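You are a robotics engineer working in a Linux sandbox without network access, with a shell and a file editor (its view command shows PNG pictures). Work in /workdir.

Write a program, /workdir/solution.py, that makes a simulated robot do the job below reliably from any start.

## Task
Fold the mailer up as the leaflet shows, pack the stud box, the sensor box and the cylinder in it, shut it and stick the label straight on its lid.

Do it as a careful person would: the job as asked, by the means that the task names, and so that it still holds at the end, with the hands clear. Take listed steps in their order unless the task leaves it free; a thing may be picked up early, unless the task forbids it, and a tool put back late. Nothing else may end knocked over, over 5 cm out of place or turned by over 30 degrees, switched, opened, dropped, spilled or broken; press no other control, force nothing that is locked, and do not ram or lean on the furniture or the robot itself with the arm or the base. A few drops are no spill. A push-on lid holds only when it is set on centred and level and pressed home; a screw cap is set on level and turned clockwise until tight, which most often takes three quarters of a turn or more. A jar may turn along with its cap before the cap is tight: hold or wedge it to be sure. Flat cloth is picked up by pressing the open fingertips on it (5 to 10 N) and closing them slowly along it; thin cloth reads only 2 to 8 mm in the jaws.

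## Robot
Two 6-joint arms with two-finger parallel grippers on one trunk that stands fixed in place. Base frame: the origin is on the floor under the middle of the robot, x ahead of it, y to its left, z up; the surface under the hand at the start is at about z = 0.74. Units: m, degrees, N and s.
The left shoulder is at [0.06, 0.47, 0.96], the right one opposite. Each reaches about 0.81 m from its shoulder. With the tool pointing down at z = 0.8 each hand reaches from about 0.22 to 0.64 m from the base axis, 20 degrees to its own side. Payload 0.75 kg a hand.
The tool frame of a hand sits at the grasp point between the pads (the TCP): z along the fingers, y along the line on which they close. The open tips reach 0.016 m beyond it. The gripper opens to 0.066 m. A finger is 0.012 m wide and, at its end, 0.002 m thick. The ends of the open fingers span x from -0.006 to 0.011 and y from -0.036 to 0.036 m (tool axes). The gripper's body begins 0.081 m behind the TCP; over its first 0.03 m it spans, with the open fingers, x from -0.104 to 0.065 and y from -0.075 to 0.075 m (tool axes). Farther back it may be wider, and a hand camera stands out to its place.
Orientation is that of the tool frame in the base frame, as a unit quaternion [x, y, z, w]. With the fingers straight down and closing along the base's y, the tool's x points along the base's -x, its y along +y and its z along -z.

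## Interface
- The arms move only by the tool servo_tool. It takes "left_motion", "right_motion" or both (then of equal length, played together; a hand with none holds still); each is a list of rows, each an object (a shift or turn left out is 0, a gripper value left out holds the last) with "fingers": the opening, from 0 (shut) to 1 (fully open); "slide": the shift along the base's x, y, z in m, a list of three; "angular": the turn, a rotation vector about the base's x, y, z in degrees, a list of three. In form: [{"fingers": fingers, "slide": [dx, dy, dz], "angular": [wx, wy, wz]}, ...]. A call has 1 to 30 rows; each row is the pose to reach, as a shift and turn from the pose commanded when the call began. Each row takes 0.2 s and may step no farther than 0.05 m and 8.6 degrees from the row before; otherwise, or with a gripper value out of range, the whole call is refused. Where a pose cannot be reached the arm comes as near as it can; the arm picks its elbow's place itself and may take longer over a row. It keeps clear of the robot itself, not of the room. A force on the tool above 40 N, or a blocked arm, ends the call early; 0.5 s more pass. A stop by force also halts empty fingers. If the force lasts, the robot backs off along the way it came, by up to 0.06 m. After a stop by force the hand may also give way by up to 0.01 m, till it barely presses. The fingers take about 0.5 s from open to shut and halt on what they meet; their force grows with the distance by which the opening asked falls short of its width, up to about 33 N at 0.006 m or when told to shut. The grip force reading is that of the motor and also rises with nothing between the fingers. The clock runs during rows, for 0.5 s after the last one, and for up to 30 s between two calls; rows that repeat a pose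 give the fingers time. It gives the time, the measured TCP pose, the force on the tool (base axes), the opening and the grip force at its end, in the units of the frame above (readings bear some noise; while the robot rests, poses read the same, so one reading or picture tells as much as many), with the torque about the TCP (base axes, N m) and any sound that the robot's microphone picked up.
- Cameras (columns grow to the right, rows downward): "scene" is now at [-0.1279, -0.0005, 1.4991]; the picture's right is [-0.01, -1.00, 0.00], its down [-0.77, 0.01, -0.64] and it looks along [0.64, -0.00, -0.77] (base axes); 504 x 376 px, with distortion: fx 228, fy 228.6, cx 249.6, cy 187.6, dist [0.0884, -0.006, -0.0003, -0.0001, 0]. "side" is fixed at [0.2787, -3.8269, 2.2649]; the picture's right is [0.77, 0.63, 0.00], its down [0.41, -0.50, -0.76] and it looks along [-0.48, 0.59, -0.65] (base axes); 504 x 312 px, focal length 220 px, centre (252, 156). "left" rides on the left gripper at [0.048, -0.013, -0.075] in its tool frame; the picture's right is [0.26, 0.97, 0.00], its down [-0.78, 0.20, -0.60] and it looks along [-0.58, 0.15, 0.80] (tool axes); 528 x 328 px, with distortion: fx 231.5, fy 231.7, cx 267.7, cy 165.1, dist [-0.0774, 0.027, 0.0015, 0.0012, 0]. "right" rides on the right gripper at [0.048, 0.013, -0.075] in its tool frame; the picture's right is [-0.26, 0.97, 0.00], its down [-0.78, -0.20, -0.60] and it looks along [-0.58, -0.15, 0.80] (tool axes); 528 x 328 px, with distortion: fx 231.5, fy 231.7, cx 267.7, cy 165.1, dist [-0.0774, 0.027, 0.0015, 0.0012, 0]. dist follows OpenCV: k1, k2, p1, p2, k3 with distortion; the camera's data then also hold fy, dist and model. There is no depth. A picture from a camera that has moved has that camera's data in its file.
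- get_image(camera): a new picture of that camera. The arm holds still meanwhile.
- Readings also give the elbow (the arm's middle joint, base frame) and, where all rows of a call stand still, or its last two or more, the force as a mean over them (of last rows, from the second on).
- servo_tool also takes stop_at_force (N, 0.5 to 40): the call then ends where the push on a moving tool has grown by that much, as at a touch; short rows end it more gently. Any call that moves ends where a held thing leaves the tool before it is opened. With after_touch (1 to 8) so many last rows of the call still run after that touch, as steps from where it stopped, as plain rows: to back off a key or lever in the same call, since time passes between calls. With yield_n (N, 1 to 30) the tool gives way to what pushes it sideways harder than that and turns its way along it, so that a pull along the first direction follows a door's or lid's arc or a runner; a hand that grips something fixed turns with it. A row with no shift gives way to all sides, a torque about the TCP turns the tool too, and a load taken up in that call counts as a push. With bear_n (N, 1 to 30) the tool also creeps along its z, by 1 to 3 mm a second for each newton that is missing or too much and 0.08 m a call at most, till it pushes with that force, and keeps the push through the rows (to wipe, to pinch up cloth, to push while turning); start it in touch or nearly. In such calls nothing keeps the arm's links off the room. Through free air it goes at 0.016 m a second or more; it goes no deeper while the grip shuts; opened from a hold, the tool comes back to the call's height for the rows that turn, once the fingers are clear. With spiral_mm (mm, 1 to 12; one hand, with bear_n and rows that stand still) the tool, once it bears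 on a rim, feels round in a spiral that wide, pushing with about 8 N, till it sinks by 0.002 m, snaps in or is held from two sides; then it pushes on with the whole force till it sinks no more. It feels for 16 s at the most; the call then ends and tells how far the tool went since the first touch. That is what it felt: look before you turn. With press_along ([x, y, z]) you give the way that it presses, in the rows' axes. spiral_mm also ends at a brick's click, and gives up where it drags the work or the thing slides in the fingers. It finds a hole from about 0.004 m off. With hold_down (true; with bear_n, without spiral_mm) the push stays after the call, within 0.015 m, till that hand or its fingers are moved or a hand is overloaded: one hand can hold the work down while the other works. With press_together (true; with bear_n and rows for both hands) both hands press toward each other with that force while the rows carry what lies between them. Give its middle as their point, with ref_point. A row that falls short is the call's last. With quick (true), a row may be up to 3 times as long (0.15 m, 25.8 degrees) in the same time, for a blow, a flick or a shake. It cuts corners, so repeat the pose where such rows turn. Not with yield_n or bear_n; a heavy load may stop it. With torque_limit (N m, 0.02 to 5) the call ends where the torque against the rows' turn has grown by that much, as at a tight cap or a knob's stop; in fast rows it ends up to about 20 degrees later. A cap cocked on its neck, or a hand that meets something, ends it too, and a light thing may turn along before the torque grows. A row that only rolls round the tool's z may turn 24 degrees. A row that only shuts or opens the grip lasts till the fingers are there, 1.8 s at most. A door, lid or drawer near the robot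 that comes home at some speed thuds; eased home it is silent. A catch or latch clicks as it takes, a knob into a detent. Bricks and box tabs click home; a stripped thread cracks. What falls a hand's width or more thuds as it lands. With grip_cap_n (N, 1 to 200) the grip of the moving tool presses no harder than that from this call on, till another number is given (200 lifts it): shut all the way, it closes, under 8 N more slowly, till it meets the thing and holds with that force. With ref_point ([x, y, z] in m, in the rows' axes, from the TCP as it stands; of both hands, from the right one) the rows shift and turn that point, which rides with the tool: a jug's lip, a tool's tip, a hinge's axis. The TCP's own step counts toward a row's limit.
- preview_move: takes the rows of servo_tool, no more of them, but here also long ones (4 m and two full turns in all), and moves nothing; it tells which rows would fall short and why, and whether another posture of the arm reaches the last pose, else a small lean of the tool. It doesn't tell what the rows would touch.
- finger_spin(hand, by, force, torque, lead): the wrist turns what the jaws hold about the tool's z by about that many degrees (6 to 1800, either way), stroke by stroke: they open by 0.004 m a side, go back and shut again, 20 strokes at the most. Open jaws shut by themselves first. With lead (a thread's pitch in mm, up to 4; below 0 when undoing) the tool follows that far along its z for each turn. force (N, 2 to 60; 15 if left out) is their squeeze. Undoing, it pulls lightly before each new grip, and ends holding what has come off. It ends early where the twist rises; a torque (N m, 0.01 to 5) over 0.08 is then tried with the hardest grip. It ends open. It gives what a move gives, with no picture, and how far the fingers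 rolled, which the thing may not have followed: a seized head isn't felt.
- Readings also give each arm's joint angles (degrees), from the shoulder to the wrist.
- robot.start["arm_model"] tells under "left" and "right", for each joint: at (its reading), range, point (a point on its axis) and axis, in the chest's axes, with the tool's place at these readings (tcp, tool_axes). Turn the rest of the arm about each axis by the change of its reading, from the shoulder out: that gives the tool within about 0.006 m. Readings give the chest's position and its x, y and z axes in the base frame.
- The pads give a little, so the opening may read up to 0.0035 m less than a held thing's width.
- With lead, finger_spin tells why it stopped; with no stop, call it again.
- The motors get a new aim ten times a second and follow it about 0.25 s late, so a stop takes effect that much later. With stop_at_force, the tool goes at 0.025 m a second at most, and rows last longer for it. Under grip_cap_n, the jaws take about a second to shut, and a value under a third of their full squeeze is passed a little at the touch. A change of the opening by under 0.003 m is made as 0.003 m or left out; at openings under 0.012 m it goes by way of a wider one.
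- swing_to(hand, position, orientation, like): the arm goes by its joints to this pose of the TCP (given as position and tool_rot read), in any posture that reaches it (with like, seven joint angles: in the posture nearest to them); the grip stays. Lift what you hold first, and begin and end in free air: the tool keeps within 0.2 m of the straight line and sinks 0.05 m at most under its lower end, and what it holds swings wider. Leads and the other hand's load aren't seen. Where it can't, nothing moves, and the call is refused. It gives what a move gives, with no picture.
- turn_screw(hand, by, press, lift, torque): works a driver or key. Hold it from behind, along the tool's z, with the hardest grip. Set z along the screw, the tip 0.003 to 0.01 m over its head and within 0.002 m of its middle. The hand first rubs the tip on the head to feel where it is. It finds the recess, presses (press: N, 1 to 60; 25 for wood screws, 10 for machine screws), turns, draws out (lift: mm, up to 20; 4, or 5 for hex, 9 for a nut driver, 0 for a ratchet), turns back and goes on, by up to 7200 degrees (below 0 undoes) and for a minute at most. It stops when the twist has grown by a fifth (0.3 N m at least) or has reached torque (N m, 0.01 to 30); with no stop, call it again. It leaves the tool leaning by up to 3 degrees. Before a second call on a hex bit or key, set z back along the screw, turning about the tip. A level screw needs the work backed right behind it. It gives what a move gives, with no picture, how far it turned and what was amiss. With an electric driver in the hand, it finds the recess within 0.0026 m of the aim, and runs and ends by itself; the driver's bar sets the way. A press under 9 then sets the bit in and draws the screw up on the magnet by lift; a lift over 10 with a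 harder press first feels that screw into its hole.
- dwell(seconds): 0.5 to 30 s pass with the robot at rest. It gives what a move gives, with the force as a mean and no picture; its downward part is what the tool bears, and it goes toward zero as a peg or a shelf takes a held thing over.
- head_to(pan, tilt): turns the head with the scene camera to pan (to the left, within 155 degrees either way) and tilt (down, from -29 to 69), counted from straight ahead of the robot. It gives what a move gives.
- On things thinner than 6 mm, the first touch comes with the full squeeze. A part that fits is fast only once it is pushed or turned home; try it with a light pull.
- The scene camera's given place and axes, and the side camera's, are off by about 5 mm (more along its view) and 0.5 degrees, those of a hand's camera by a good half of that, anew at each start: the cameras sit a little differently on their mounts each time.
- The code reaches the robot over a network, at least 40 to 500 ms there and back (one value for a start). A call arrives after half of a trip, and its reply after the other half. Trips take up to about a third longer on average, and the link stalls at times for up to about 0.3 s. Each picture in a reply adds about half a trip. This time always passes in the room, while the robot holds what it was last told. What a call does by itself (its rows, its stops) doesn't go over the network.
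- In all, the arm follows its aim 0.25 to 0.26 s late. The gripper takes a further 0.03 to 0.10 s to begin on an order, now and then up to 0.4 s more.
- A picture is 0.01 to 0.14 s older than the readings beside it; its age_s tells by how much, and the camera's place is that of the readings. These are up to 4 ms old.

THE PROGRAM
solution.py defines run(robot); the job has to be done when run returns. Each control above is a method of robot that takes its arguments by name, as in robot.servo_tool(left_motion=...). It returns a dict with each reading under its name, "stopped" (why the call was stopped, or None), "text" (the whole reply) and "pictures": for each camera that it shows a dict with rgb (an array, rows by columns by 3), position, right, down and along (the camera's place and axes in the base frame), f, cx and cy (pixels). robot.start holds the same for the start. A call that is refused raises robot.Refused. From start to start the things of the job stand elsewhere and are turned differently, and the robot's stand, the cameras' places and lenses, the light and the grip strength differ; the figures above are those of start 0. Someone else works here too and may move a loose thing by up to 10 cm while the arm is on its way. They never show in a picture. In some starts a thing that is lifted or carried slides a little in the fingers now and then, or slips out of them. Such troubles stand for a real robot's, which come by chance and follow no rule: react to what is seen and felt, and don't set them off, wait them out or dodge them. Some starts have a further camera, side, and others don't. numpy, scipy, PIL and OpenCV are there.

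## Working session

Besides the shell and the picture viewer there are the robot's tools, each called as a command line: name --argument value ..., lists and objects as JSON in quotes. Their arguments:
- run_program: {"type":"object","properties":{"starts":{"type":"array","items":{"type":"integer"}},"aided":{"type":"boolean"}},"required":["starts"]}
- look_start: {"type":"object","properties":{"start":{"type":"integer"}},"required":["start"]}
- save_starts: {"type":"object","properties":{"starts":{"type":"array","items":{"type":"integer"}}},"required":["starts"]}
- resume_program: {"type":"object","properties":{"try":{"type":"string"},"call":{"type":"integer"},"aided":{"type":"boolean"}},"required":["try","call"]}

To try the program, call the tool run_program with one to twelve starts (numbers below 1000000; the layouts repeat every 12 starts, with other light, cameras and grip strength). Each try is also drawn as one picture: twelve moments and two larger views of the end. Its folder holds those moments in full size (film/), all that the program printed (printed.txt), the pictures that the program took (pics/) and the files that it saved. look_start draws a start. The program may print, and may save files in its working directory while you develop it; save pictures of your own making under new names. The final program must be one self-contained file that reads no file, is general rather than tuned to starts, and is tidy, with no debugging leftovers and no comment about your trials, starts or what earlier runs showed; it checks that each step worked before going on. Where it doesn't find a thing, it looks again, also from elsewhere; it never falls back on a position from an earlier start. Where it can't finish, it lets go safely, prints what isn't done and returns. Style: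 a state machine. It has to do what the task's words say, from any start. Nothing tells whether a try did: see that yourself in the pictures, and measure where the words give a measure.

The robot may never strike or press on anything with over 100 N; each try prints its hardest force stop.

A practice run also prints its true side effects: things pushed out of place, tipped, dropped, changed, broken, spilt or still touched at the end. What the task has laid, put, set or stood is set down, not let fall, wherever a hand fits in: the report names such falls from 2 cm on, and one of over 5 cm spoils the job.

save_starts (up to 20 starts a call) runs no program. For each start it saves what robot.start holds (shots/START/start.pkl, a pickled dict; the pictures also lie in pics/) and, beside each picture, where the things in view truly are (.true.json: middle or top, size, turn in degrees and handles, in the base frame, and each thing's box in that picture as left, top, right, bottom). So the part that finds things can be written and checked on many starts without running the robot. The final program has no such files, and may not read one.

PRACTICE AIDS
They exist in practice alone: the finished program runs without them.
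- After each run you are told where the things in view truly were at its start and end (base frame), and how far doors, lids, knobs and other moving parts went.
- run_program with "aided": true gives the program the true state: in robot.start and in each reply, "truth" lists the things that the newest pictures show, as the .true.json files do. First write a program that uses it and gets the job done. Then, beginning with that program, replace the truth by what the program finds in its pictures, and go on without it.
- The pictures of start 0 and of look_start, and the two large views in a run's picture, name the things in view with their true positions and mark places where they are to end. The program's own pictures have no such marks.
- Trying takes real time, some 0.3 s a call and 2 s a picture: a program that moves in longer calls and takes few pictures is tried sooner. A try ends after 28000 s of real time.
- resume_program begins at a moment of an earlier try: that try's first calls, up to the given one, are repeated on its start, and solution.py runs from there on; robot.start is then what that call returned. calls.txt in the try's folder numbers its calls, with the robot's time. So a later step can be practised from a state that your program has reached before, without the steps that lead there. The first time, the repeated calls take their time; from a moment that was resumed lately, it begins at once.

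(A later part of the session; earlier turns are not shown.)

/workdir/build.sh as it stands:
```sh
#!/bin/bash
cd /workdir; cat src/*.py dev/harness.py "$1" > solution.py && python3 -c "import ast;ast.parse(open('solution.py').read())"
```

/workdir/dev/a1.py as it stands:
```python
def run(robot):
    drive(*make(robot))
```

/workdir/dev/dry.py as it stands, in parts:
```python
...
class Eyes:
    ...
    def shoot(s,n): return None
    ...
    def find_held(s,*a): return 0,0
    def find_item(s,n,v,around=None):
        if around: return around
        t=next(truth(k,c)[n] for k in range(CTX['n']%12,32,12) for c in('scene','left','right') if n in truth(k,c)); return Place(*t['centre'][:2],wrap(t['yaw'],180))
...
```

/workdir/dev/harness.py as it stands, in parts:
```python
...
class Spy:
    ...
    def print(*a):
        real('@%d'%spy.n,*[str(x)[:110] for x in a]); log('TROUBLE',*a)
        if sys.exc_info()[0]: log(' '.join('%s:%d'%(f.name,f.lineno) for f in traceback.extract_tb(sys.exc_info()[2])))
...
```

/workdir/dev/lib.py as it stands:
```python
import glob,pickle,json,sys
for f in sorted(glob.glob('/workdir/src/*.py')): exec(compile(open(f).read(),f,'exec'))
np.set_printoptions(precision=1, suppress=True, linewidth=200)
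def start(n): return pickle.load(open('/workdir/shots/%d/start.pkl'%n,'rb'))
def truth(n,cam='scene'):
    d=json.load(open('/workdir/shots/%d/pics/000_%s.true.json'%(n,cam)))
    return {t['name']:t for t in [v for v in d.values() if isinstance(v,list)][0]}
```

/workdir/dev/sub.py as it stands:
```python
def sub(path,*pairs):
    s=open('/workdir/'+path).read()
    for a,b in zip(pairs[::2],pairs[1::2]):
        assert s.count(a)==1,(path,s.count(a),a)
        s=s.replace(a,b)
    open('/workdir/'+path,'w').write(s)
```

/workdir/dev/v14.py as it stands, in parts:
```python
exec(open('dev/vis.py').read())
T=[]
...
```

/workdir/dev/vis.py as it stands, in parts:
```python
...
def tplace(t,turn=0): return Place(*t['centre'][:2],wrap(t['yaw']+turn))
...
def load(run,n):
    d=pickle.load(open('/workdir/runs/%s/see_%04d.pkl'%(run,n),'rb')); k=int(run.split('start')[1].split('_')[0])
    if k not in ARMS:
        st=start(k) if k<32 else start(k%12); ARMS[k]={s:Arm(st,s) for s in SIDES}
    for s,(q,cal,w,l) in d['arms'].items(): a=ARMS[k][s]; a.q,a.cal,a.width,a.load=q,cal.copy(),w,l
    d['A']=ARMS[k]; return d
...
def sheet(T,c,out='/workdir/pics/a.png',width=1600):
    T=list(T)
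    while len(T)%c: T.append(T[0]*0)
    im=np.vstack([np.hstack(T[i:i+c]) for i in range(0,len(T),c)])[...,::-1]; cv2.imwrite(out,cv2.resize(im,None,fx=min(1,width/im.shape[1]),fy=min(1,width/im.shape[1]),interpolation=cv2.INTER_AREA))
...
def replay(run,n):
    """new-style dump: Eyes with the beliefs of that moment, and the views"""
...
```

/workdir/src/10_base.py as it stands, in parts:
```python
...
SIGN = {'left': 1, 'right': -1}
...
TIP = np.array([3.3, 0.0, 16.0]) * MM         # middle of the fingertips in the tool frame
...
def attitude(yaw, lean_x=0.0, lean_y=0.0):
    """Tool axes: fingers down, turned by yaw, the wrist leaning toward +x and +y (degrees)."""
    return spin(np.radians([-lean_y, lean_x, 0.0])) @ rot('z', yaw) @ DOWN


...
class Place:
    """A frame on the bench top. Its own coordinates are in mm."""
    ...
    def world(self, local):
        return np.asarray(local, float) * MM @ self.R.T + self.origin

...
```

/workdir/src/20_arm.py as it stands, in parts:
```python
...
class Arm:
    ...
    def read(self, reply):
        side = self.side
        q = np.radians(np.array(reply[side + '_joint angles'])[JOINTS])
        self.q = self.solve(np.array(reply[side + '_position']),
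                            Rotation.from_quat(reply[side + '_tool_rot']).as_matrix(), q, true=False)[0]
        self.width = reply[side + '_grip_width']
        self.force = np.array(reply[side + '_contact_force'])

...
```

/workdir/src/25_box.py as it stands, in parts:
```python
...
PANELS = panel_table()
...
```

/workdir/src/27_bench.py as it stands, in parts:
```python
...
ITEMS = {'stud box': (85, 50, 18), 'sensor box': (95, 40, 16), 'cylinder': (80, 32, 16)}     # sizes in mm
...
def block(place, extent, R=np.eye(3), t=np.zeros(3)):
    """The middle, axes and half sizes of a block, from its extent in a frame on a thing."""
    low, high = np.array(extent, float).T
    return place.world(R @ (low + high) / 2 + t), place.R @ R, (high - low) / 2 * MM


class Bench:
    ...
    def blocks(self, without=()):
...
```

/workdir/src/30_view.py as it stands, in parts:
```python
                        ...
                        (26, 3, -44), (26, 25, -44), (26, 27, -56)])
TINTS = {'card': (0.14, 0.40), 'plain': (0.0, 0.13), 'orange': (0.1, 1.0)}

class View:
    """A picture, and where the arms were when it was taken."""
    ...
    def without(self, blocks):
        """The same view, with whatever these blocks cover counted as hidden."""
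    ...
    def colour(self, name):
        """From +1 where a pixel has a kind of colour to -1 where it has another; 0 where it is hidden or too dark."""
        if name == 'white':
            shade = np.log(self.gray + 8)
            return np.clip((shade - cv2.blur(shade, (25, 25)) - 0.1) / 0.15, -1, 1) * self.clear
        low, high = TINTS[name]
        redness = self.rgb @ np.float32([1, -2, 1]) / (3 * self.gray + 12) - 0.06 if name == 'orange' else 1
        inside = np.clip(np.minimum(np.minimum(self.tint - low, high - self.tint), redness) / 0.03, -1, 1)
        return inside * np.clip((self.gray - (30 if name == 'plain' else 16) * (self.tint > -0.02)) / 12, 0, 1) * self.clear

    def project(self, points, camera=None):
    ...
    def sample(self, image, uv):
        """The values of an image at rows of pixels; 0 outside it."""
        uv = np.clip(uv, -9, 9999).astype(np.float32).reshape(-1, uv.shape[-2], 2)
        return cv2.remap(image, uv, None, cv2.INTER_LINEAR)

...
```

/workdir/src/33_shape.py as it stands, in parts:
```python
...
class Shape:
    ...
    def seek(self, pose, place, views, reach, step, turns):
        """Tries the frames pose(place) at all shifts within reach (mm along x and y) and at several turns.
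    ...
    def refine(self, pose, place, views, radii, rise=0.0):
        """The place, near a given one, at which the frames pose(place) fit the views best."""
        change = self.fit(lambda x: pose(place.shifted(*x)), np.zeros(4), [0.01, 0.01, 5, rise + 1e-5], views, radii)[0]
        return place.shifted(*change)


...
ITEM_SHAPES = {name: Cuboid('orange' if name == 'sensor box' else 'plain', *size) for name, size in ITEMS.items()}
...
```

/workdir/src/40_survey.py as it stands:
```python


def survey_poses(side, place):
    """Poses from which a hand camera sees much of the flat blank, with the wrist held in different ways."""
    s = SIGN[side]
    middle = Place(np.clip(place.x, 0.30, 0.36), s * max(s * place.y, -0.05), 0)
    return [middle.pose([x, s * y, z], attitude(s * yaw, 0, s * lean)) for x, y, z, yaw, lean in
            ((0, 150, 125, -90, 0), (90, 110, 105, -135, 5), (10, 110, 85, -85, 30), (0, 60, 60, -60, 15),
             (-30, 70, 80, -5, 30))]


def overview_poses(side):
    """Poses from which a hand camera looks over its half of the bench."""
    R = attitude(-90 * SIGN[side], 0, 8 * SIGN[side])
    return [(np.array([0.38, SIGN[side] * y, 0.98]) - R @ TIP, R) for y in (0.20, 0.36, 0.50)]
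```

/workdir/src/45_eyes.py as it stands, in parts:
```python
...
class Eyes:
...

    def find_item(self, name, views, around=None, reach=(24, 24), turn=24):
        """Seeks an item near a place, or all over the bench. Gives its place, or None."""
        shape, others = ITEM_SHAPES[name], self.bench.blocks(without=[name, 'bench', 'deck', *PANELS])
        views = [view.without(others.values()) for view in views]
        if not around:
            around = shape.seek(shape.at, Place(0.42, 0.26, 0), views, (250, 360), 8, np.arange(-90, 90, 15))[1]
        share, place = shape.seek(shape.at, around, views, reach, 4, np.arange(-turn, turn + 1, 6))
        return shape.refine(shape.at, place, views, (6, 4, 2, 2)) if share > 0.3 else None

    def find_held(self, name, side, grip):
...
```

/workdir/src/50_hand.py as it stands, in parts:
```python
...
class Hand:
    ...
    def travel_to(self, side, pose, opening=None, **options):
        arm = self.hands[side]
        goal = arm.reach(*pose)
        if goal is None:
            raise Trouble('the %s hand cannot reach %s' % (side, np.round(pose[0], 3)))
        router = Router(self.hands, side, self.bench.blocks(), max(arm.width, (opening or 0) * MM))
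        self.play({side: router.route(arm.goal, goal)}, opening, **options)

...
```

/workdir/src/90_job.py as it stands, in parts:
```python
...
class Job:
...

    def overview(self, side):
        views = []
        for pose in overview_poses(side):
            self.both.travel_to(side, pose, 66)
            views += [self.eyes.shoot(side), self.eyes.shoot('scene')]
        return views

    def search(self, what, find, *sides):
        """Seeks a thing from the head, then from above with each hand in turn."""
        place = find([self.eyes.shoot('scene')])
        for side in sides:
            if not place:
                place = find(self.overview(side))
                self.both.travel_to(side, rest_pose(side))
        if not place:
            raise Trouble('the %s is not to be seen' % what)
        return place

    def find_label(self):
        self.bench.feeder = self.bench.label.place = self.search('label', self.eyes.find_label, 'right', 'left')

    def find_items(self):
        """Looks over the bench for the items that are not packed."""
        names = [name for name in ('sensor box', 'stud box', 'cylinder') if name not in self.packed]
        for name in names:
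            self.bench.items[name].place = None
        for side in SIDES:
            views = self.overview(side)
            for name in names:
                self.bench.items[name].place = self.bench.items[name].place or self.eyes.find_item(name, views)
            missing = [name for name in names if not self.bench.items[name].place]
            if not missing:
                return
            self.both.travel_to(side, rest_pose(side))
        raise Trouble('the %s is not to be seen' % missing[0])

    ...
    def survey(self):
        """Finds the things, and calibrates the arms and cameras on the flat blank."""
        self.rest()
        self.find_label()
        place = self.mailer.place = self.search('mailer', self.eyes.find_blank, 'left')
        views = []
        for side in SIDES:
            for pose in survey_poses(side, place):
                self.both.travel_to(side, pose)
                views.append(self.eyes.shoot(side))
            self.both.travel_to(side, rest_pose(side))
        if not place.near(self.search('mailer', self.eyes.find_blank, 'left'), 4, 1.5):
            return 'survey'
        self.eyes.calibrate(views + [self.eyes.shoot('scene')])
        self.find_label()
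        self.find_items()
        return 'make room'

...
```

```bash
cd /workdir; cat > dev/v15.py <<'E'
exec(open('dev/vis.py').read())
import time
L=[(r.split('/')[-2],int(r[-8:-4])) for r in sorted(glob.glob('/workdir/runs/08[67]_start*/see_*.pkl'))]
seen=collections.Counter()
for run,n in L:
    d=load(run,n)
    if d['tag']!='item' or len(d['views'])<6 or d['views'][0][0]!='left': continue
    seen[run]+=1
    if seen[run]>2: continue
    d,E,V=replay(run,n); out=''
    for k in ITEMS: E.bench.items[k].place=None
    for name in ('sensor box','stud box','cylinder'):
        sh=ITEM_SHAPES[name]; t=tplace(d['truth'][name])
        others=E.bench.blocks(without=[name,'bench','deck',*PANELS]); W=[v.without(others.values()) for v in V]
        s,p=sh.seek(sh.at, Place(0.42, 0.26, 0), W, (250, 360), 8, np.arange(-90, 90, 15))
        s2,p2=sh.seek(sh.at, Place(0.42, 0.26, 0), W[::2], (250, 360), 8, np.arange(-90, 90, 15))
        ok=lambda p:'ok ' if np.hypot(p.x-t.x,p.y-t.y)<.018 else 'BAD'
        per=[sh.seek(sh.at,t,[v],(16,16),4,[-6,0,6])[0] for v in W]
        print(run[4:],n,name[:4],'(%.2f %.2f)'%(t.x,t.y),'all %.2f %s hand %.2f %s'%(s,ok(p),s2,ok(p2)),np.round(per,2).tolist())
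        E.bench.items[name].place=t
E
python3 dev/v15.py
```

```text
start100 38 sens (0.32 0.48) all 0.65 ok  hand 0.72 ok  [0.0, 0.21, 0.0, 0.23, 0.73, 0.23]
start100 38 stud (0.26 0.37) all 0.51 ok  hand 0.46 ok  [0.0, 0.27, 0.52, 0.28, 0.54, 0.28]
start100 38 cyli (0.54 0.38) all 0.56 ok  hand 0.61 ok  [0.0, 0.5, 0.6, 0.39, 0.57, 0.41]
start100 38 sens (0.32 0.48) all 0.63 ok  hand 0.72 ok  [0.0, 0.26, 0.0, 0.24, 0.76, 0.23]
start100 38 stud (0.26 0.37) all 0.49 ok  hand 0.45 ok  [0.0, 0.3, 0.49, 0.27, 0.47, 0.27]
start100 38 cyli (0.54 0.38) all 0.56 BAD hand 0.64 ok  [0.0, 0.47, 0.59, 0.37, 0.58, 0.36]
start100 98 sens (0.32 0.48) all 0.65 ok  hand 0.66 ok  [0.0, 0.23, 0.0, 0.24, 0.71, 0.25]
start100 98 stud (0.26 0.37) all 0.47 ok  hand 0.44 ok  [0.0, 0.28, 0.47, 0.28, 0.51, 0.27]
start100 98 cyli (0.54 0.38) all 0.60 ok  hand 0.63 ok  [0.0, 0.47, 0.62, 0.4, 0.5, 0.39]
start101 38 sens (0.31 0.44) all 0.76 ok  hand 0.78 ok  [0.0, 0.28, 0.0, 0.27, 0.79, 0.28]
start101 38 stud (0.57 0.30) all 0.70 ok  hand 0.55 ok  [0.43, 0.32, 0.83, 0.3, 0.38, 0.31]
start101 38 cyli (0.54 0.47) all 0.70 ok  hand 0.57 ok  [0.0, 0.49, 0.0, 0.35, 0.58, 0.49]
start102 38 sens (0.51 0.46) all 0.80 ok  hand 0.78 ok  [0.0, 0.52, 0.0, 0.53, 0.8, 0.54]
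start102 38 stud (0.28 0.44) all 0.80 ok  hand 0.54 ok  [0.0, 0.47, 0.0, 0.49, 0.55, 0.49]
start102 38 cyli (0.37 0.34) all 0.57 ok  hand 0.39 ok  [0.0, 0.45, 0.14, 0.5, 0.3, 0.49]
start103 38 sens (0.47 0.43) all 0.75 ok  hand 0.87 ok  [0.0, 0.13, 0.66, 0.12, 0.76, 0.14]
start103 38 stud (0.36 0.42) all 0.46 ok  hand 0.42 BAD [0.0, 0.12, 0.11, 0.11, 0.14, 0.13]
start103 38 cyli (0.46 0.32) all 0.53 ok  hand 0.70 ok  [0.0, 0.29, 0.66, 0.3, 0.7, 0.29]
start103 98 sens (0.47 0.43) all 0.75 ok  hand 0.83 ok  [0.0, 0.14, 0.66, 0.14, 0.75, 0.16]
start103 98 stud (0.36 0.42) all 0.49 ok  hand 0.42 BAD [0.0, 0.13, 0.15, 0.13, 0.13, 0.16]
start103 98 cyli (0.46 0.32) all 0.57 ok  hand 0.71 ok  [0.0, 0.31, 0.67, 0.29, 0.67, 0.31]
start108 38 sens (0.59 0.24) all 0.74 ok  hand 0.84 ok  [0.77, 0.28, 0.75, 0.17, 0.73, 0.18]
start108 38 stud (0.41 0.33) all 0.48 ok  hand 0.42 ok  [0.0, 0.19, 0.29, 0.21, 0.31, 0.23]
start108 38 cyli (0.44 0.44) all 0.60 ok  hand 0.55 ok  [0.0, 0.32, 0.0, 0.29, 0.58, 0.29]
start108 98 sens (0.59 0.24) all 0.73 ok  hand 0.84 ok  [0.77, 0.27, 0.74, 0.19, 0.71, 0.18]
start108 98 stud (0.41 0.33) all 0.49 ok  hand 0.42 ok  [0.0, 0.17, 0.35, 0.2, 0.37, 0.21]
start108 98 cyli (0.44 0.44) all 0.63 ok  hand 0.54 ok  [0.0, 0.3, 0.0, 0.29, 0.55, 0.28]
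start109 38 sens (0.44 0.26) all 0.81 ok  hand 0.73 ok  [0.35, 0.25, 0.76, 0.29, 0.72, 0.32]
start109 38 stud (0.45 0.34) all 0.82 ok  hand 0.73 ok  [0.0, 0.47, 0.77, 0.44, 0.68, 0.49]
start109 38 cyli (0.21 0.38) all 0.43 ok  hand 0.37 ok  [0.0, 0.4, 0.27, 0.38, 0.5, 0.39]
```

```bash
cd /workdir; cat > dev/v16.py <<'E'
exec(open('dev/vis.py').read())
T=[];M=[];TT=[]
for a in sys.argv[1:]:
    run,n,name,k=a.split(':'); d,E,V=replay('087_start'+run,int(n)); name=[k for k in ITEMS if k.startswith(name)][0]; sh=ITEM_SHAPES[name]; t=tplace(d['truth'][name]); v=V[int(k)]
    u=v.project(t.world([0,0,9])); r=70 if v.arm else 25; o=np.clip(u-r,0,np.array(v.gray.shape[::-1])-2*r).astype(int); cut=lambda im:cv2.resize(im[o[1]:o[1]+2*r,o[0]:o[0]+2*r],(280,280),interpolation=cv2.INTER_NEAREST)
    g=lambda a:np.repeat(np.clip((a+1)*127,0,255).astype(np.uint8)[...,None],3,2)
    T.append(cut(np.clip(v.rgb,0,255).astype(np.uint8))); M.append(cut(g(v.colour(sh.colour)))); TT.append(cut(g(v.tint/0.15)))
    c=v.project(t.world([[0,0,18],[30,15,18],[0,60,0]])); print(a,v.sample(v.rgb,c[None]).round(),v.sample(v.tint,c[None]).round(3))
sheet(T+M+TT,len(T),width=2000)
E
python3 dev/v16.py 103:38:stud:2 103:38:stud:4 103:38:stud:3 108:38:stud:2 102:38:cyl:4 109:38:cyl:2 109:38:stud:2
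```

```text
103:38:stud:2 [[[ 0.  0.  0.]
  [ 0.  0.  0.]
  [64. 65. 68.]]] [[ 0.  0. -0.]]
103:38:stud:4 [[[193. 175. 148.]
  [183. 167. 150.]
  [ 78.  78.  82.]]] [[ 0.1  0.1 -0. ]]
103:38:stud:3 [[[104.  94.  84.]
  [102.  94.  85.]
  [ 38.  40.  45.]]] [[ 0.1  0.1 -0.1]]
108:38:stud:2 [[[120. 112. 116.]
  [262. 254. 231.]
  [146. 111.  74.]]] [[0.  0.  0.2]]
102:38:cyl:4 [[[120. 106.  91.]
  [ 68.  67.  69.]
  [ 67.  65.  65.]]] [[ 0.1 -0.   0. ]]
109:38:cyl:2 [[[0. 0. 0.]
  [0. 0. 0.]
  [0. 0. 0.]]] [[0. 0. 0.]]
109:38:stud:2 [[[173. 156. 131.]
  [104. 100. 108.]
  [ 65.  68.  76.]]] [[ 0.1 -0.  -0. ]]
```

View /workdir/pics/a.png

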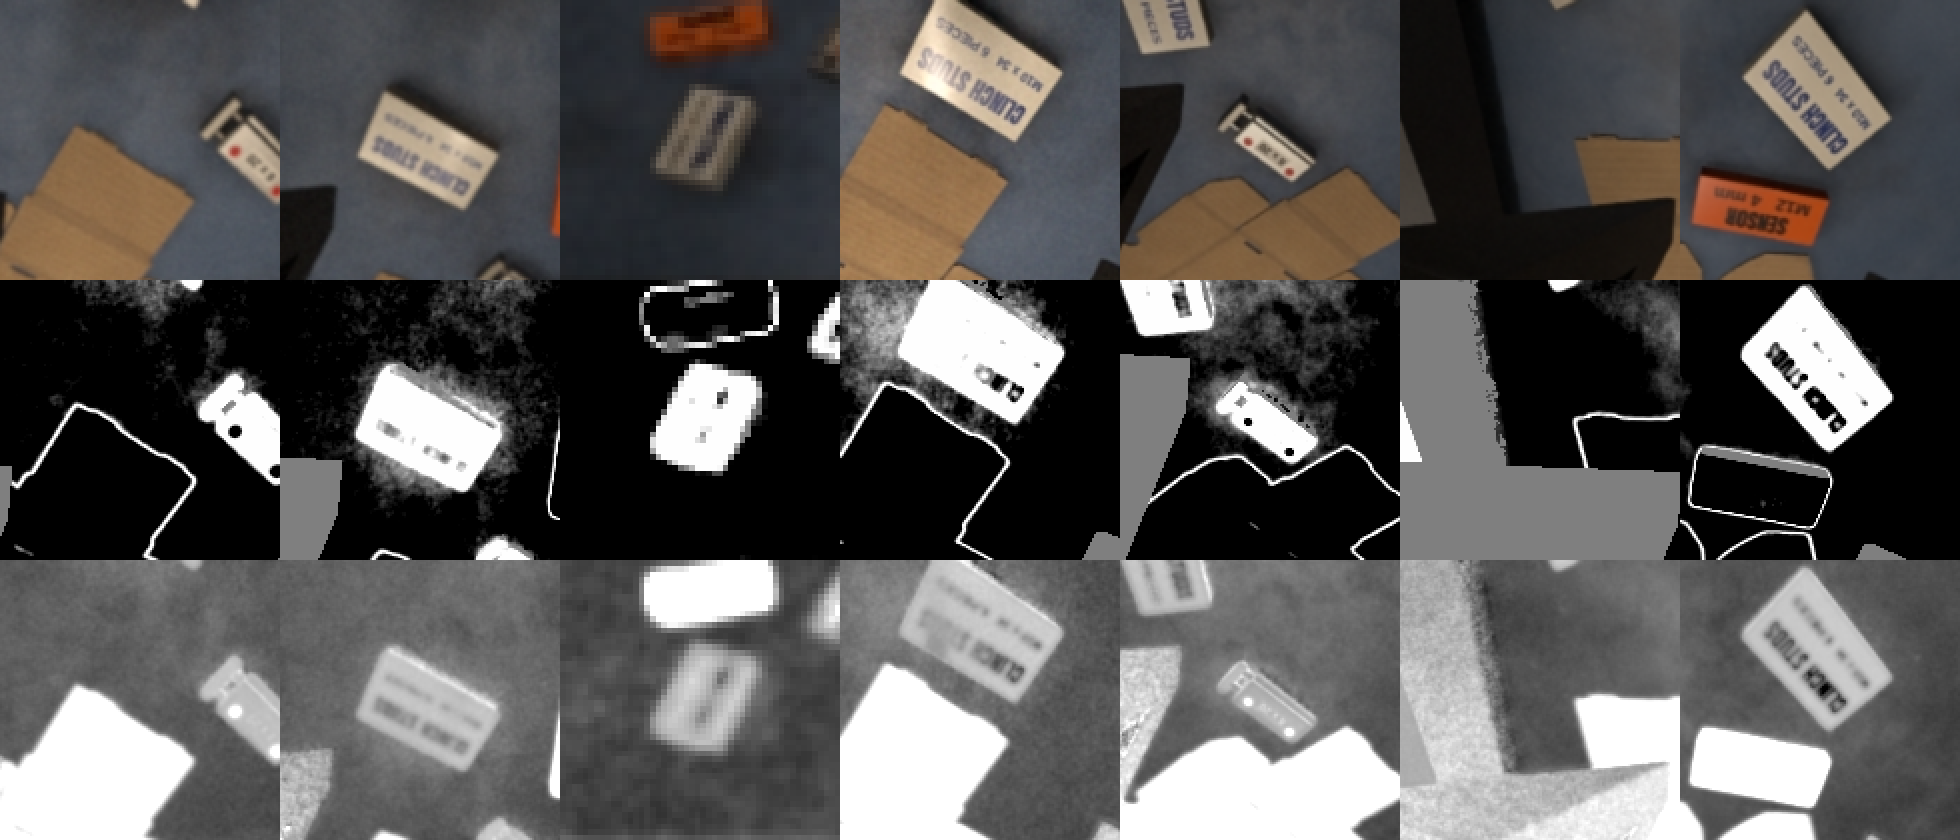

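```bash
cd /workdir; cat > dev/v15.py <<'E'
exec(open('dev/vis.py').read())
import time
L=[(r.split('/')[-2],int(r[-8:-4])) for r in sorted(glob.glob('/workdir/runs/08[67]_start*/see_*.pkl'))]
seen=collections.Counter()
TINTS['plain']=(float(sys.argv[1]),0.13)
col=View.colour
if len(sys.argv)>2:
    View.colour=lambda s,n: cv2.morphologyEx(col(s,n),cv2.MORPH_OPEN,np.ones((3,3))) if n=='plain' else col(s,n)
for run,n in L:
    d=load(run,n)
    if d['tag']!='item' or len(d['views'])<6 or d['views'][0][0]!='left': continue
    seen[run]+=1
    if seen[run]>1: continue
    d,E,V=replay(run,n); out=''
    for k in ITEMS: E.bench.items[k].place=None
    E.bench.items['sensor box'].place=tplace(d['truth']['sensor box'])
    for name in ('stud box','cylinder'):
        sh=ITEM_SHAPES[name]; t=tplace(d['truth'][name])
        others=E.bench.blocks(without=[name,'bench','deck',*PANELS]); W=[v.without(others.values()) for v in V]
        s,p=sh.seek(sh.at, Place(0.42, 0.26, 0), W, (250, 360), 8, np.arange(-90, 90, 15))
        X=[v.without([block(t,((-60,60),(-40,40),(0,20)))]) for v in W]
        s2,p2=sh.seek(sh.at, Place(0.42, 0.26, 0), X, (250, 360), 8, np.arange(-90, 90, 15))
        ok=lambda p:'ok ' if np.hypot(p.x-t.x,p.y-t.y)<.018 else 'BAD'
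        per=[sh.seek(sh.at,t,[v],(16,16),4,[-6,0,6])[0] for v in W]
        print(run[9:],n,name[:4],'all %.2f %s rival %.2f %s'%(s,ok(p),s2,p2),np.round(per,2).tolist(),'%.2f'%sh.seek(sh.at,t,W,(16,16),4,[-6,0,6])[0])
        E.bench.items[name].place=t
E
(python3 dev/v15.py 0.015 o > /tmp/a.txt &  python3 dev/v15.py 0.03 o > /tmp/b.txt; wait); cat /tmp/a.txt; echo; cat /tmp/b.txt
```

```text
100 38 stud all 0.41 ok  rival 0.13 (0.1720, 0.4760, 75.0) [0.0, 0.18, 0.56, 0.17, 0.57, 0.16] 0.27
100 38 cyli all 0.55 BAD rival 0.55 (0.1720, -0.0840, -90.0) [0.0, 0.17, 0.53, 0.01, 0.52, 0.05] 0.19
100 38 stud all 0.40 ok  rival 0.13 (0.1720, 0.4760, 75.0) [0.0, 0.2, 0.59, 0.17, 0.53, 0.15] 0.22
100 38 cyli all 0.53 BAD rival 0.53 (0.1720, -0.0840, -90.0) [0.0, 0.19, 0.51, 0.04, 0.53, 0.03] 0.18
101 38 stud all 0.65 ok  rival 0.07 (0.6680, -0.1000, -90.0) [0.39, 0.27, 0.81, 0.43, 0.3, 0.43] 0.58
101 38 cyli all 0.53 ok  rival 0.16 (0.6600, -0.1000, -90.0) [0.0, 0.23, 0.0, 0.1, 0.54, 0.22] 0.26
102 38 stud all 0.79 ok  rival 0.15 (0.1720, 0.3800, -75.0) [0.0, 0.47, 0.0, 0.52, 0.71, 0.44] 0.57
102 38 cyli all 0.56 ok  rival 0.36 (0.1720, 0.4040, -90.0) [0.0, 0.24, 0.44, 0.27, 0.6, 0.3] 0.39
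103 38 stud all 0.60 ok  rival 0.27 (0.6600, -0.0600, 75.0) [0.0, 0.23, 0.14, 0.22, 0.51, 0.24] 0.21
103 38 cyli all 0.38 BAD rival 0.38 (0.1720, 0.3960, -90.0) [0.0, -0.0, 0.69, -0.06, 0.49, -0.07] 0.18
108 38 stud all 0.63 ok  rival 0.09 (0.6520, 0.0200, 75.0) [0.0, 0.25, 0.62, 0.25, 0.6, 0.26] 0.42
108 38 cyli all 0.35 ok  rival 0.26 (0.6360, -0.0040, -90.0) [0.0, -0.02, 0.0, -0.09, 0.76, -0.05] 0.12
109 38 stud all 0.78 ok  rival 0.37 (0.1800, -0.0200, -90.0) [0.0, 0.55, 0.81, 0.52, 0.67, 0.53] 0.69
109 38 cyli all 0.32 ok  rival 0.27 (0.1880, 0.0120, -90.0) [0.0, 0.25, 0.25, 0.25, 0.45, 0.22] 0.30

100 38 stud all 0.29 ok  rival 0.12 (0.1720, 0.4760, 75.0) [0.0, 0.2, 0.57, 0.15, 0.57, 0.2] 0.12
100 38 cyli all 0.53 BAD rival 0.53 (0.1720, -0.0840, -90.0) [0.0, -0.0, 0.46, -0.1, 0.42, -0.07] 0.04
100 38 stud all 0.27 ok  rival 0.12 (0.1720, 0.4760, 75.0) [0.0, 0.17, 0.59, 0.16, 0.54, 0.19] 0.10
100 38 cyli all 0.51 BAD rival 0.51 (0.1720, -0.0840, -90.0) [0.0, 0.01, 0.45, -0.08, 0.47, -0.05] 0.04
101 38 stud all 0.42 ok  rival 0.07 (0.1800, 0.4520, 0.0) [0.39, 0.12, 0.8, 0.23, 0.29, 0.21] 0.43
101 38 cyli all 0.35 ok  rival 0.09 (0.5800, 0.3240, -30.0) [0.0, -0.01, 0.0, -0.12, 0.51, -0.02] 0.07
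102 38 stud all 0.62 ok  rival 0.13 (0.1720, 0.3800, -75.0) [0.0, 0.36, 0.0, 0.4, 0.75, 0.31] 0.49
102 38 cyli all 0.41 ok  rival 0.36 (0.1720, 0.4040, -90.0) [0.0, 0.1, 0.37, 0.11, 0.49, 0.11] 0.24
103 38 stud all 0.63 ok  rival 0.25 (0.6600, -0.0600, 75.0) [0.0, 0.27, 0.14, 0.25, 0.69, 0.28] 0.31
103 38 cyli all 0.38 BAD rival 0.38 (0.1720, 0.3960, -90.0) [0.0, -0.12, 0.65, -0.18, 0.41, -0.19] 0.09
108 38 stud all 0.54 ok  rival 0.19 (0.6520, 0.0040, 75.0) [0.0, 0.22, 0.69, 0.2, 0.63, 0.18] 0.42
108 38 cyli all 0.26 BAD rival 0.26 (0.6360, -0.0040, -90.0) [0.0, -0.17, 0.0, -0.23, 0.73, -0.18] -0.02
109 38 stud all 0.73 ok  rival 0.37 (0.1800, -0.0200, -90.0) [0.0, 0.51, 0.8, 0.5, 0.69, 0.5] 0.67
109 38 cyli all 0.29 ok  rival 0.25 (0.1880, 0.0120, -90.0) [0.0, 0.22, 0.25, 0.2, 0.4, 0.14] 0.24
```

```bash
cd /workdir; grep -l "find_item" dev/v*.py; for f in $(grep -l "find_item" dev/v*.py); do echo "## $f"; cat $f; done | head -70; grep -l find_held dev/v*.py
```

```text
dev/v11.py
dev/v13.py
dev/v9.py
## dev/v11.py
exec(open('dev/vis.py').read())
import time
T=[]
for run in sys.argv[1].split(','):
    H,E,cals,off=eyes_for(run); B=E.bench; V=[]
    for d in sees(run,'bench sight'):
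        H.set(d,cals); c=d['views'][0][0]
        if c!='right': V.append(E.shoot(c))
        if d['tag']=='bench': tr=d['truth']
    B.mailer.place=Place(*d['mailer'])
    for views in (V[:1],V):
        out=''; t0=time.time()
        for n in B.items: B.items[n].place=None
        for name in ('sensor box','stud box','cylinder'):
            t=tplace(d['truth'][name]).shifted(*off,0); p=B.items[name].place=E.find_item(name,views)
            out+=' %s %s'%(name[:3],'None' if not p else '%s %.0f'%(t.local(p.origin)[:2],wrap(p.angle-t.angle,180)))
        print(run,len(views),out,'%.1f'%(time.time()-t0))
    T+=[draw(v,S=1) for v in V[1:]]
sheet(T[:15],5,width=2000)
## dev/v13.py
exec(open('dev/vis.py').read())
T=[]
for run in ('084_start1','084_start3','084_start7'):
    H,E,cals,off=eyes_for(run); B=E.bench
    for d in sees(run,'helditem packed'):
        H.set(d,cals); name=d['extra']; B.mailer.place=Place(*d['mailer']); B.folds.update(d['folds']); sh=ITEM_SHAPES[name]
        tr=d['truth'][name]; t=tplace(tr).shifted(*off,0,tr['centre'][2]-TABLE-ITEMS[name][2]/2000); v=E.shoot('left')
        if d['tag']=='packed':
            guess=Place(*B.mailer.place.world([4,BERTHS[name][0],0])[:2],B.mailer.place.angle,CARD*MM)
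            p=E.find_item(name,[v],guess); print(run,d['n'],name,B.mailer.place.local(t.origin),p and (t.local(p.origin),'%.1f'%wrap(p.angle-t.angle,180)))
            T.append(draw(v,sh,sh.at(p or t),S=1))
        else:
            p,R=v.arm.pose(); Rr=DOWN.T; g=(TIP+Rr@[0,0,-6.5*MM],Rr); x=E.find_held(name,'left',g)
            print(run,d['n'],name,'held',x,'true',(R@Rr).T@(t.origin+[0,0,ITEMS[name][2]/2000]-p-R@g[0])*1000-[0,0,ITEMS[name][2]/2],tr['tilt'])
            ax=R@Rr; T.append(draw(v,sh,(ax@sh.turns,p+R@(g[0]+Rr@[x[0],0,x[1]]*MM)+sh.middles*MM@ax.T),S=1))
sheet(T[:20],4,width=2000)
## dev/v9.py
exec(open('dev/vis.py').read())
import time
T=[]
for run in sys.argv[1].split(','):
    H,E,cals,off=eyes_for(run); B=E.bench
    for d in sees(run,'item'):
        H.set(d,cals); name=d['extra']; B.mailer.place=Place(*d['mailer']); B.folds.update(d['folds'])
        for k,v in d['items'].items(): B.items[k].place=v and Place(*v)
        t=tplace(d['truth'][name]).shifted(*off,0); v=E.shoot('left'); t0=time.time()
        guess=t.shifted(0.008,-0.006,8)
        p=E.find_item(name,[v],guess)
        print(run,d['n'],name,p and (t.local(p.origin)[:2],'%.1f'%wrap(p.angle-t.angle,180)),'%.2f'%(time.time()-t0))
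        sh=ITEM_SHAPES[name]; T.append(draw(v,sh,sh.at(p or t),S=1))
sheet(T[:20],4,width=2000)
dev/v13.py
```

```bash
cd /workdir; R=$(python3 -c "
import pickle;print(','.join(pickle.load(open('dev/cals.pkl','rb'))))"); python3 dev/v9.py $R > /tmp/old.txt 2>&1; python3 dev/v13.py > /tmp/old13.txt
python3 - <<'E'
exec(open('dev/sub.py').read())
sub('src/30_view.py',"'plain': (0.0, 0.13)","'plain': (0.015, 0.13)",
"""        return inside * np.clip((self.gray - (30 if name == 'plain' else 16) * (self.tint > -0.02)) / 12, 0, 1) * self.clear
""","""        if name == 'plain':
            inside = cv2.morphologyEx(inside, cv2.MORPH_OPEN, np.ones((3, 3)))
        return inside * np.clip((self.gray - (30 if name == 'plain' else 16) * (self.tint > -0.02)) / 12, 0, 1) * self.clear
""")
sub('src/45_eyes.py',"around=None, reach=(24, 24), turn=24):","around=None):",
"""Place(0.42, 0.26, 0), views, (250, 360), 8, np.arange(-90, 90, 15))[1]
        share, place = shape.seek(shape.at, around, views, reach, 4, np.arange(-turn, turn + 1, 6))
        return shape.refine(shape.at, place, views, (6, 4, 2, 2)) if share > 0.3 else None
""","""Place(0.42, 0.26, 0), views, (216, 344), 8, np.arange(-90, 90, 15))[1]
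        share, place, view = max(((*shape.seek(shape.at, around, [view], (24, 24), 4, np.arange(-24, 25, 6)), view)
                                  for view in views), key=lambda found: found[0])
        return shape.refine(shape.at, place, [view], (6, 4, 2, 2)) if share > 0.3 else None
""")
E
python3 dev/v9.py $R > /tmp/new.txt 2>&1; python3 dev/v13.py > /tmp/new13.txt; paste <(cut -c1-75 /tmp/old.txt) <(sed 's/.*[xr] (/(/' /tmp/new.txt) | grep -v sensor; paste /tmp/old13.txt <(cut -d' ' -f3- /tmp/new13.txt) | grep -v sensor
```

```text
084_start0 27 stud box (array([ 1.9, -1. ]), '-0.1') 0.04	(array([ 1.8, -1. ]), '-0.1') 0.03
084_start0 41 stud box (array([ 3.3, -0.3]), '-0.1') 0.03	(array([ 3.3, -0.3]), '-0.1') 0.03
084_start1 42 stud box (array([ 0.7, -2.1]), '0.6') 0.05	(array([ 0.7, -2.1]), '0.6') 0.03
084_start1 54 stud box (array([ 0.9, -1.6]), '-0.3') 0.04	(array([ 0.8, -1.6]), '-0.4') 0.03
084_start1 399 stud box (array([ 0.9, -1.5]), '-0.3') 0.04	(array([ 0.9, -1.5]), '-0.3') 0.03
084_start1 456 cylinder (array([-1.4, -0.4]), '0.4') 0.04	(array([-1.4, -0.5]), '0.4') 0.02
084_start3 44 cylinder (array([-2. , -1.6]), '-0.6') 0.04	(array([-2.2, -1.6]), '-0.7') 0.03
084_start3 57 cylinder (array([-2. , -1.5]), '-0.5') 0.03	(array([-2.3, -1.5]), '-0.5') 0.03
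084_start3 418 stud box (array([-0.1,  2.5]), '-0.4') 0.03	(array([-0. ,  2.5]), '-0.5') 0.03
084_start3 449 cylinder (array([-2. , -1.6]), '-0.4') 0.04	(array([-2.3, -1.8]), '-0.8') 0.02
084_start6 27 cylinder (array([ 0.3, -1. ]), '0.4') 0.03	(array([ 0.3, -1. ]), '0.4') 0.03
084_start6 42 cylinder (array([-0.1, -0.7]), '0.0') 0.04	(array([-0.2, -0.7]), '0.0') 0.02
084_start7 27 cylinder (array([-4.2,  0.6]), '-0.6') 0.03	(array([-4.4,  0.6]), '-0.6') 0.02
084_start7 42 cylinder (array([-5.4,  2.1]), '-0.7') 0.04	(array([-5.6,  2.1]), '-0.6') 0.02
084_start7 398 stud box (array([-3.7,  0.3]), '-0.8') 0.04	(array([-3.8,  0.3]), '-0.8') 0.03
084_start7 425 cylinder (array([-5.7,  1.7]), '-0.9') 0.03	(array([-5.8,  1.7]), '-1.0') 0.02
074_start2 27 cylinder (array([0.1, 2.7]), '1.0') 0.04	(array([-2.2,  2.7]), '0.8') 0.02
074_start2 39 cylinder (array([3. , 3.1]), '0.5') 0.03	(array([3.4, 3.1]), '0.6') 0.02
074_start2 56 stud box (array([-1.1, -2.4]), '0.1') 0.03	(array([-1.1, -2.5]), '0.1') 0.02
074_start2 69 stud box (array([-2.3, -2.5]), '-0.2') 0.03	(array([-2.4, -2.6]), '-0.1') 0.02
074_start4 27 stud box (array([-1.7, -0.2]), '-0.7') 0.03	(array([-1.8, -0.2]), '-0.7') 0.02
074_start4 42 stud box (array([-3. ,  1.9]), '-0.9') 0.03	(array([-3.1,  2. ]), '-0.9') 0.03
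074_start9 27 cylinder (array([-2.1, -2. ]), '0.1') 0.04	(array([-2.1, -2.1]), '0.0') 0.03
074_start9 41 cylinder (array([-1. , -3.3]), '0.5') 0.03	(array([-1.1, -3.3]), '0.4') 0.02
071_start11 27 stud box (array([-2.9, -2.7]), '-0.2') 0.04	(array([-2.9, -2.8]), '-0.2') 0.03
071_start11 37 stud box (array([-4.1, -3. ]), '-0.1') 0.04	(array([-4. , -2.8]), '0.1') 0.03
071_start11 54 cylinder (array([-3.3, -2.2]), '0.6') 0.04	(array([-3.3, -1.9]), '0.8') 0.02
071_start11 67 cylinder (array([-4.7, -1.8]), '0.3') 0.03	(array([-4.7, -1.6]), '0.4') 0.02
084_start1 411 stud box held [1. 1.] true [ 0.7 -1.5  2.4] 0	stud box held [1. 1.] true [ 0.7 -1.5  2.4] 0
084_start1 415 stud box [ 3.5 -5.8  3. ] (array([-0.3, -1.2, -0. ]), '-0.3')	stud box [ 3.5 -5.8  3. ] (array([-0.3, -1.2, -0. ]), '-0.3')
084_start1 468 cylinder held [-16.4  -4.5] true [-8.2 -1.5  5. ] 42	cylinder held [-16.3  -4.5] true [-8.2 -1.5  5. ] 42
084_start1 472 cylinder [  7.4 -59.6   0. ] None	cylinder [  7.4 -59.6   0. ] (array([0.1, 1.1, 3. ]), '-0.5')
084_start3 427 stud box held [ 0.6 -3. ] true [-0.4 -1.5 -2.7] 0	stud box held [ 0.7 -3.4] true [-0.4 -1.5 -2.7] 0
084_start3 431 stud box [ 5.4 -6.3  3. ] (array([ 1.4,  1.4, -0. ]), '0.2')	stud box [ 5.4 -6.3  3. ] (array([ 1.4,  1.4, -0. ]), '0.2')
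084_start3 461 cylinder held [ 5.5 -0.3] true [ 2.1 -0.2  1.8] 13	cylinder held [ 5.5 -0.4] true [ 2.1 -0.2  1.8] 13
084_start3 465 cylinder [  8.6 -57.4   3. ] (array([-2.4, -0.1, -0. ]), '-0.1')	cylinder [  8.6 -57.4   3. ] (array([-2.5, -0.1, -0. ]), '-0.2')
084_start7 406 stud box held [3.4 0.4] true [ 1.3  0.4 -0.1] 0	stud box held [3.4 0.4] true [ 1.3  0.4 -0.1] 0
084_start7 410 stud box [ 6.2 -4.   3. ] (array([-1.5,  0.1, -0. ]), '-0.9')	stud box [ 6.2 -4.   3. ] (array([-1.5,  0.1, -0. ]), '-0.9')
084_start7 437 cylinder held [ 7.4 -1.7] true [4.9 0.6 0.4] 13	cylinder held [ 8.3 -3.1] true [4.9 0.6 0.4] 13
084_start7 441 cylinder [ 12.3 -57.2   3. ] (array([-2.1,  1.4, -0. ]), '-1.8')	cylinder [ 12.3 -57.2   3. ] (array([-2.1,  1.4, -0. ]), '-1.8')
```

```bash
cd /workdir; python3 - <<'E'
exec(open('dev/sub.py').read())
sub('src/40_survey.py',"""    R = attitude(-90 * SIGN[side], 0, 8 * SIGN[side])
    return [(np.array([0.38, SIGN[side] * y, 0.98]) - R @ TIP, R) for y in (0.20, 0.36, 0.50)]""",
"""    s = SIGN[side]
    return [Place(0, 0, 0).pose([380, s * y, 240], attitude(-90 * s, 0, s * lean)) for y, lean in ((260, 8), (400, 4), (520, -10))]""")
sub('src/90_job.py',"""    def overview(self, side):
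        views = []
        for pose in overview_poses(side):
            self.both.travel_to(side, pose, 66)
            views += [self.eyes.shoot(side), self.eyes.shoot('scene')]
        return views
""","""    def overview(self, side, *others):
        views = []
        for pose in overview_poses(side):
            self.both.travel_to(side, pose, 66)
            views += [self.eyes.shoot(name) for name in (side, *others)]
        return views
""","place = find(self.overview(side))","place = find(self.overview(side, 'scene'))",
"""        self.find_label()
        self.find_items()
        return 'make room'""","""        self.find_label()
        return 'make room'""")
E
./build.sh dev/a1.py; timeout 500 python3 dev/dry.py all 0 4 7 2>&1 | tail -8
```

```text
0 25 t=817
4 24 t=807
7 24 t=796
   step.take_label right right base n=3 min -10
```

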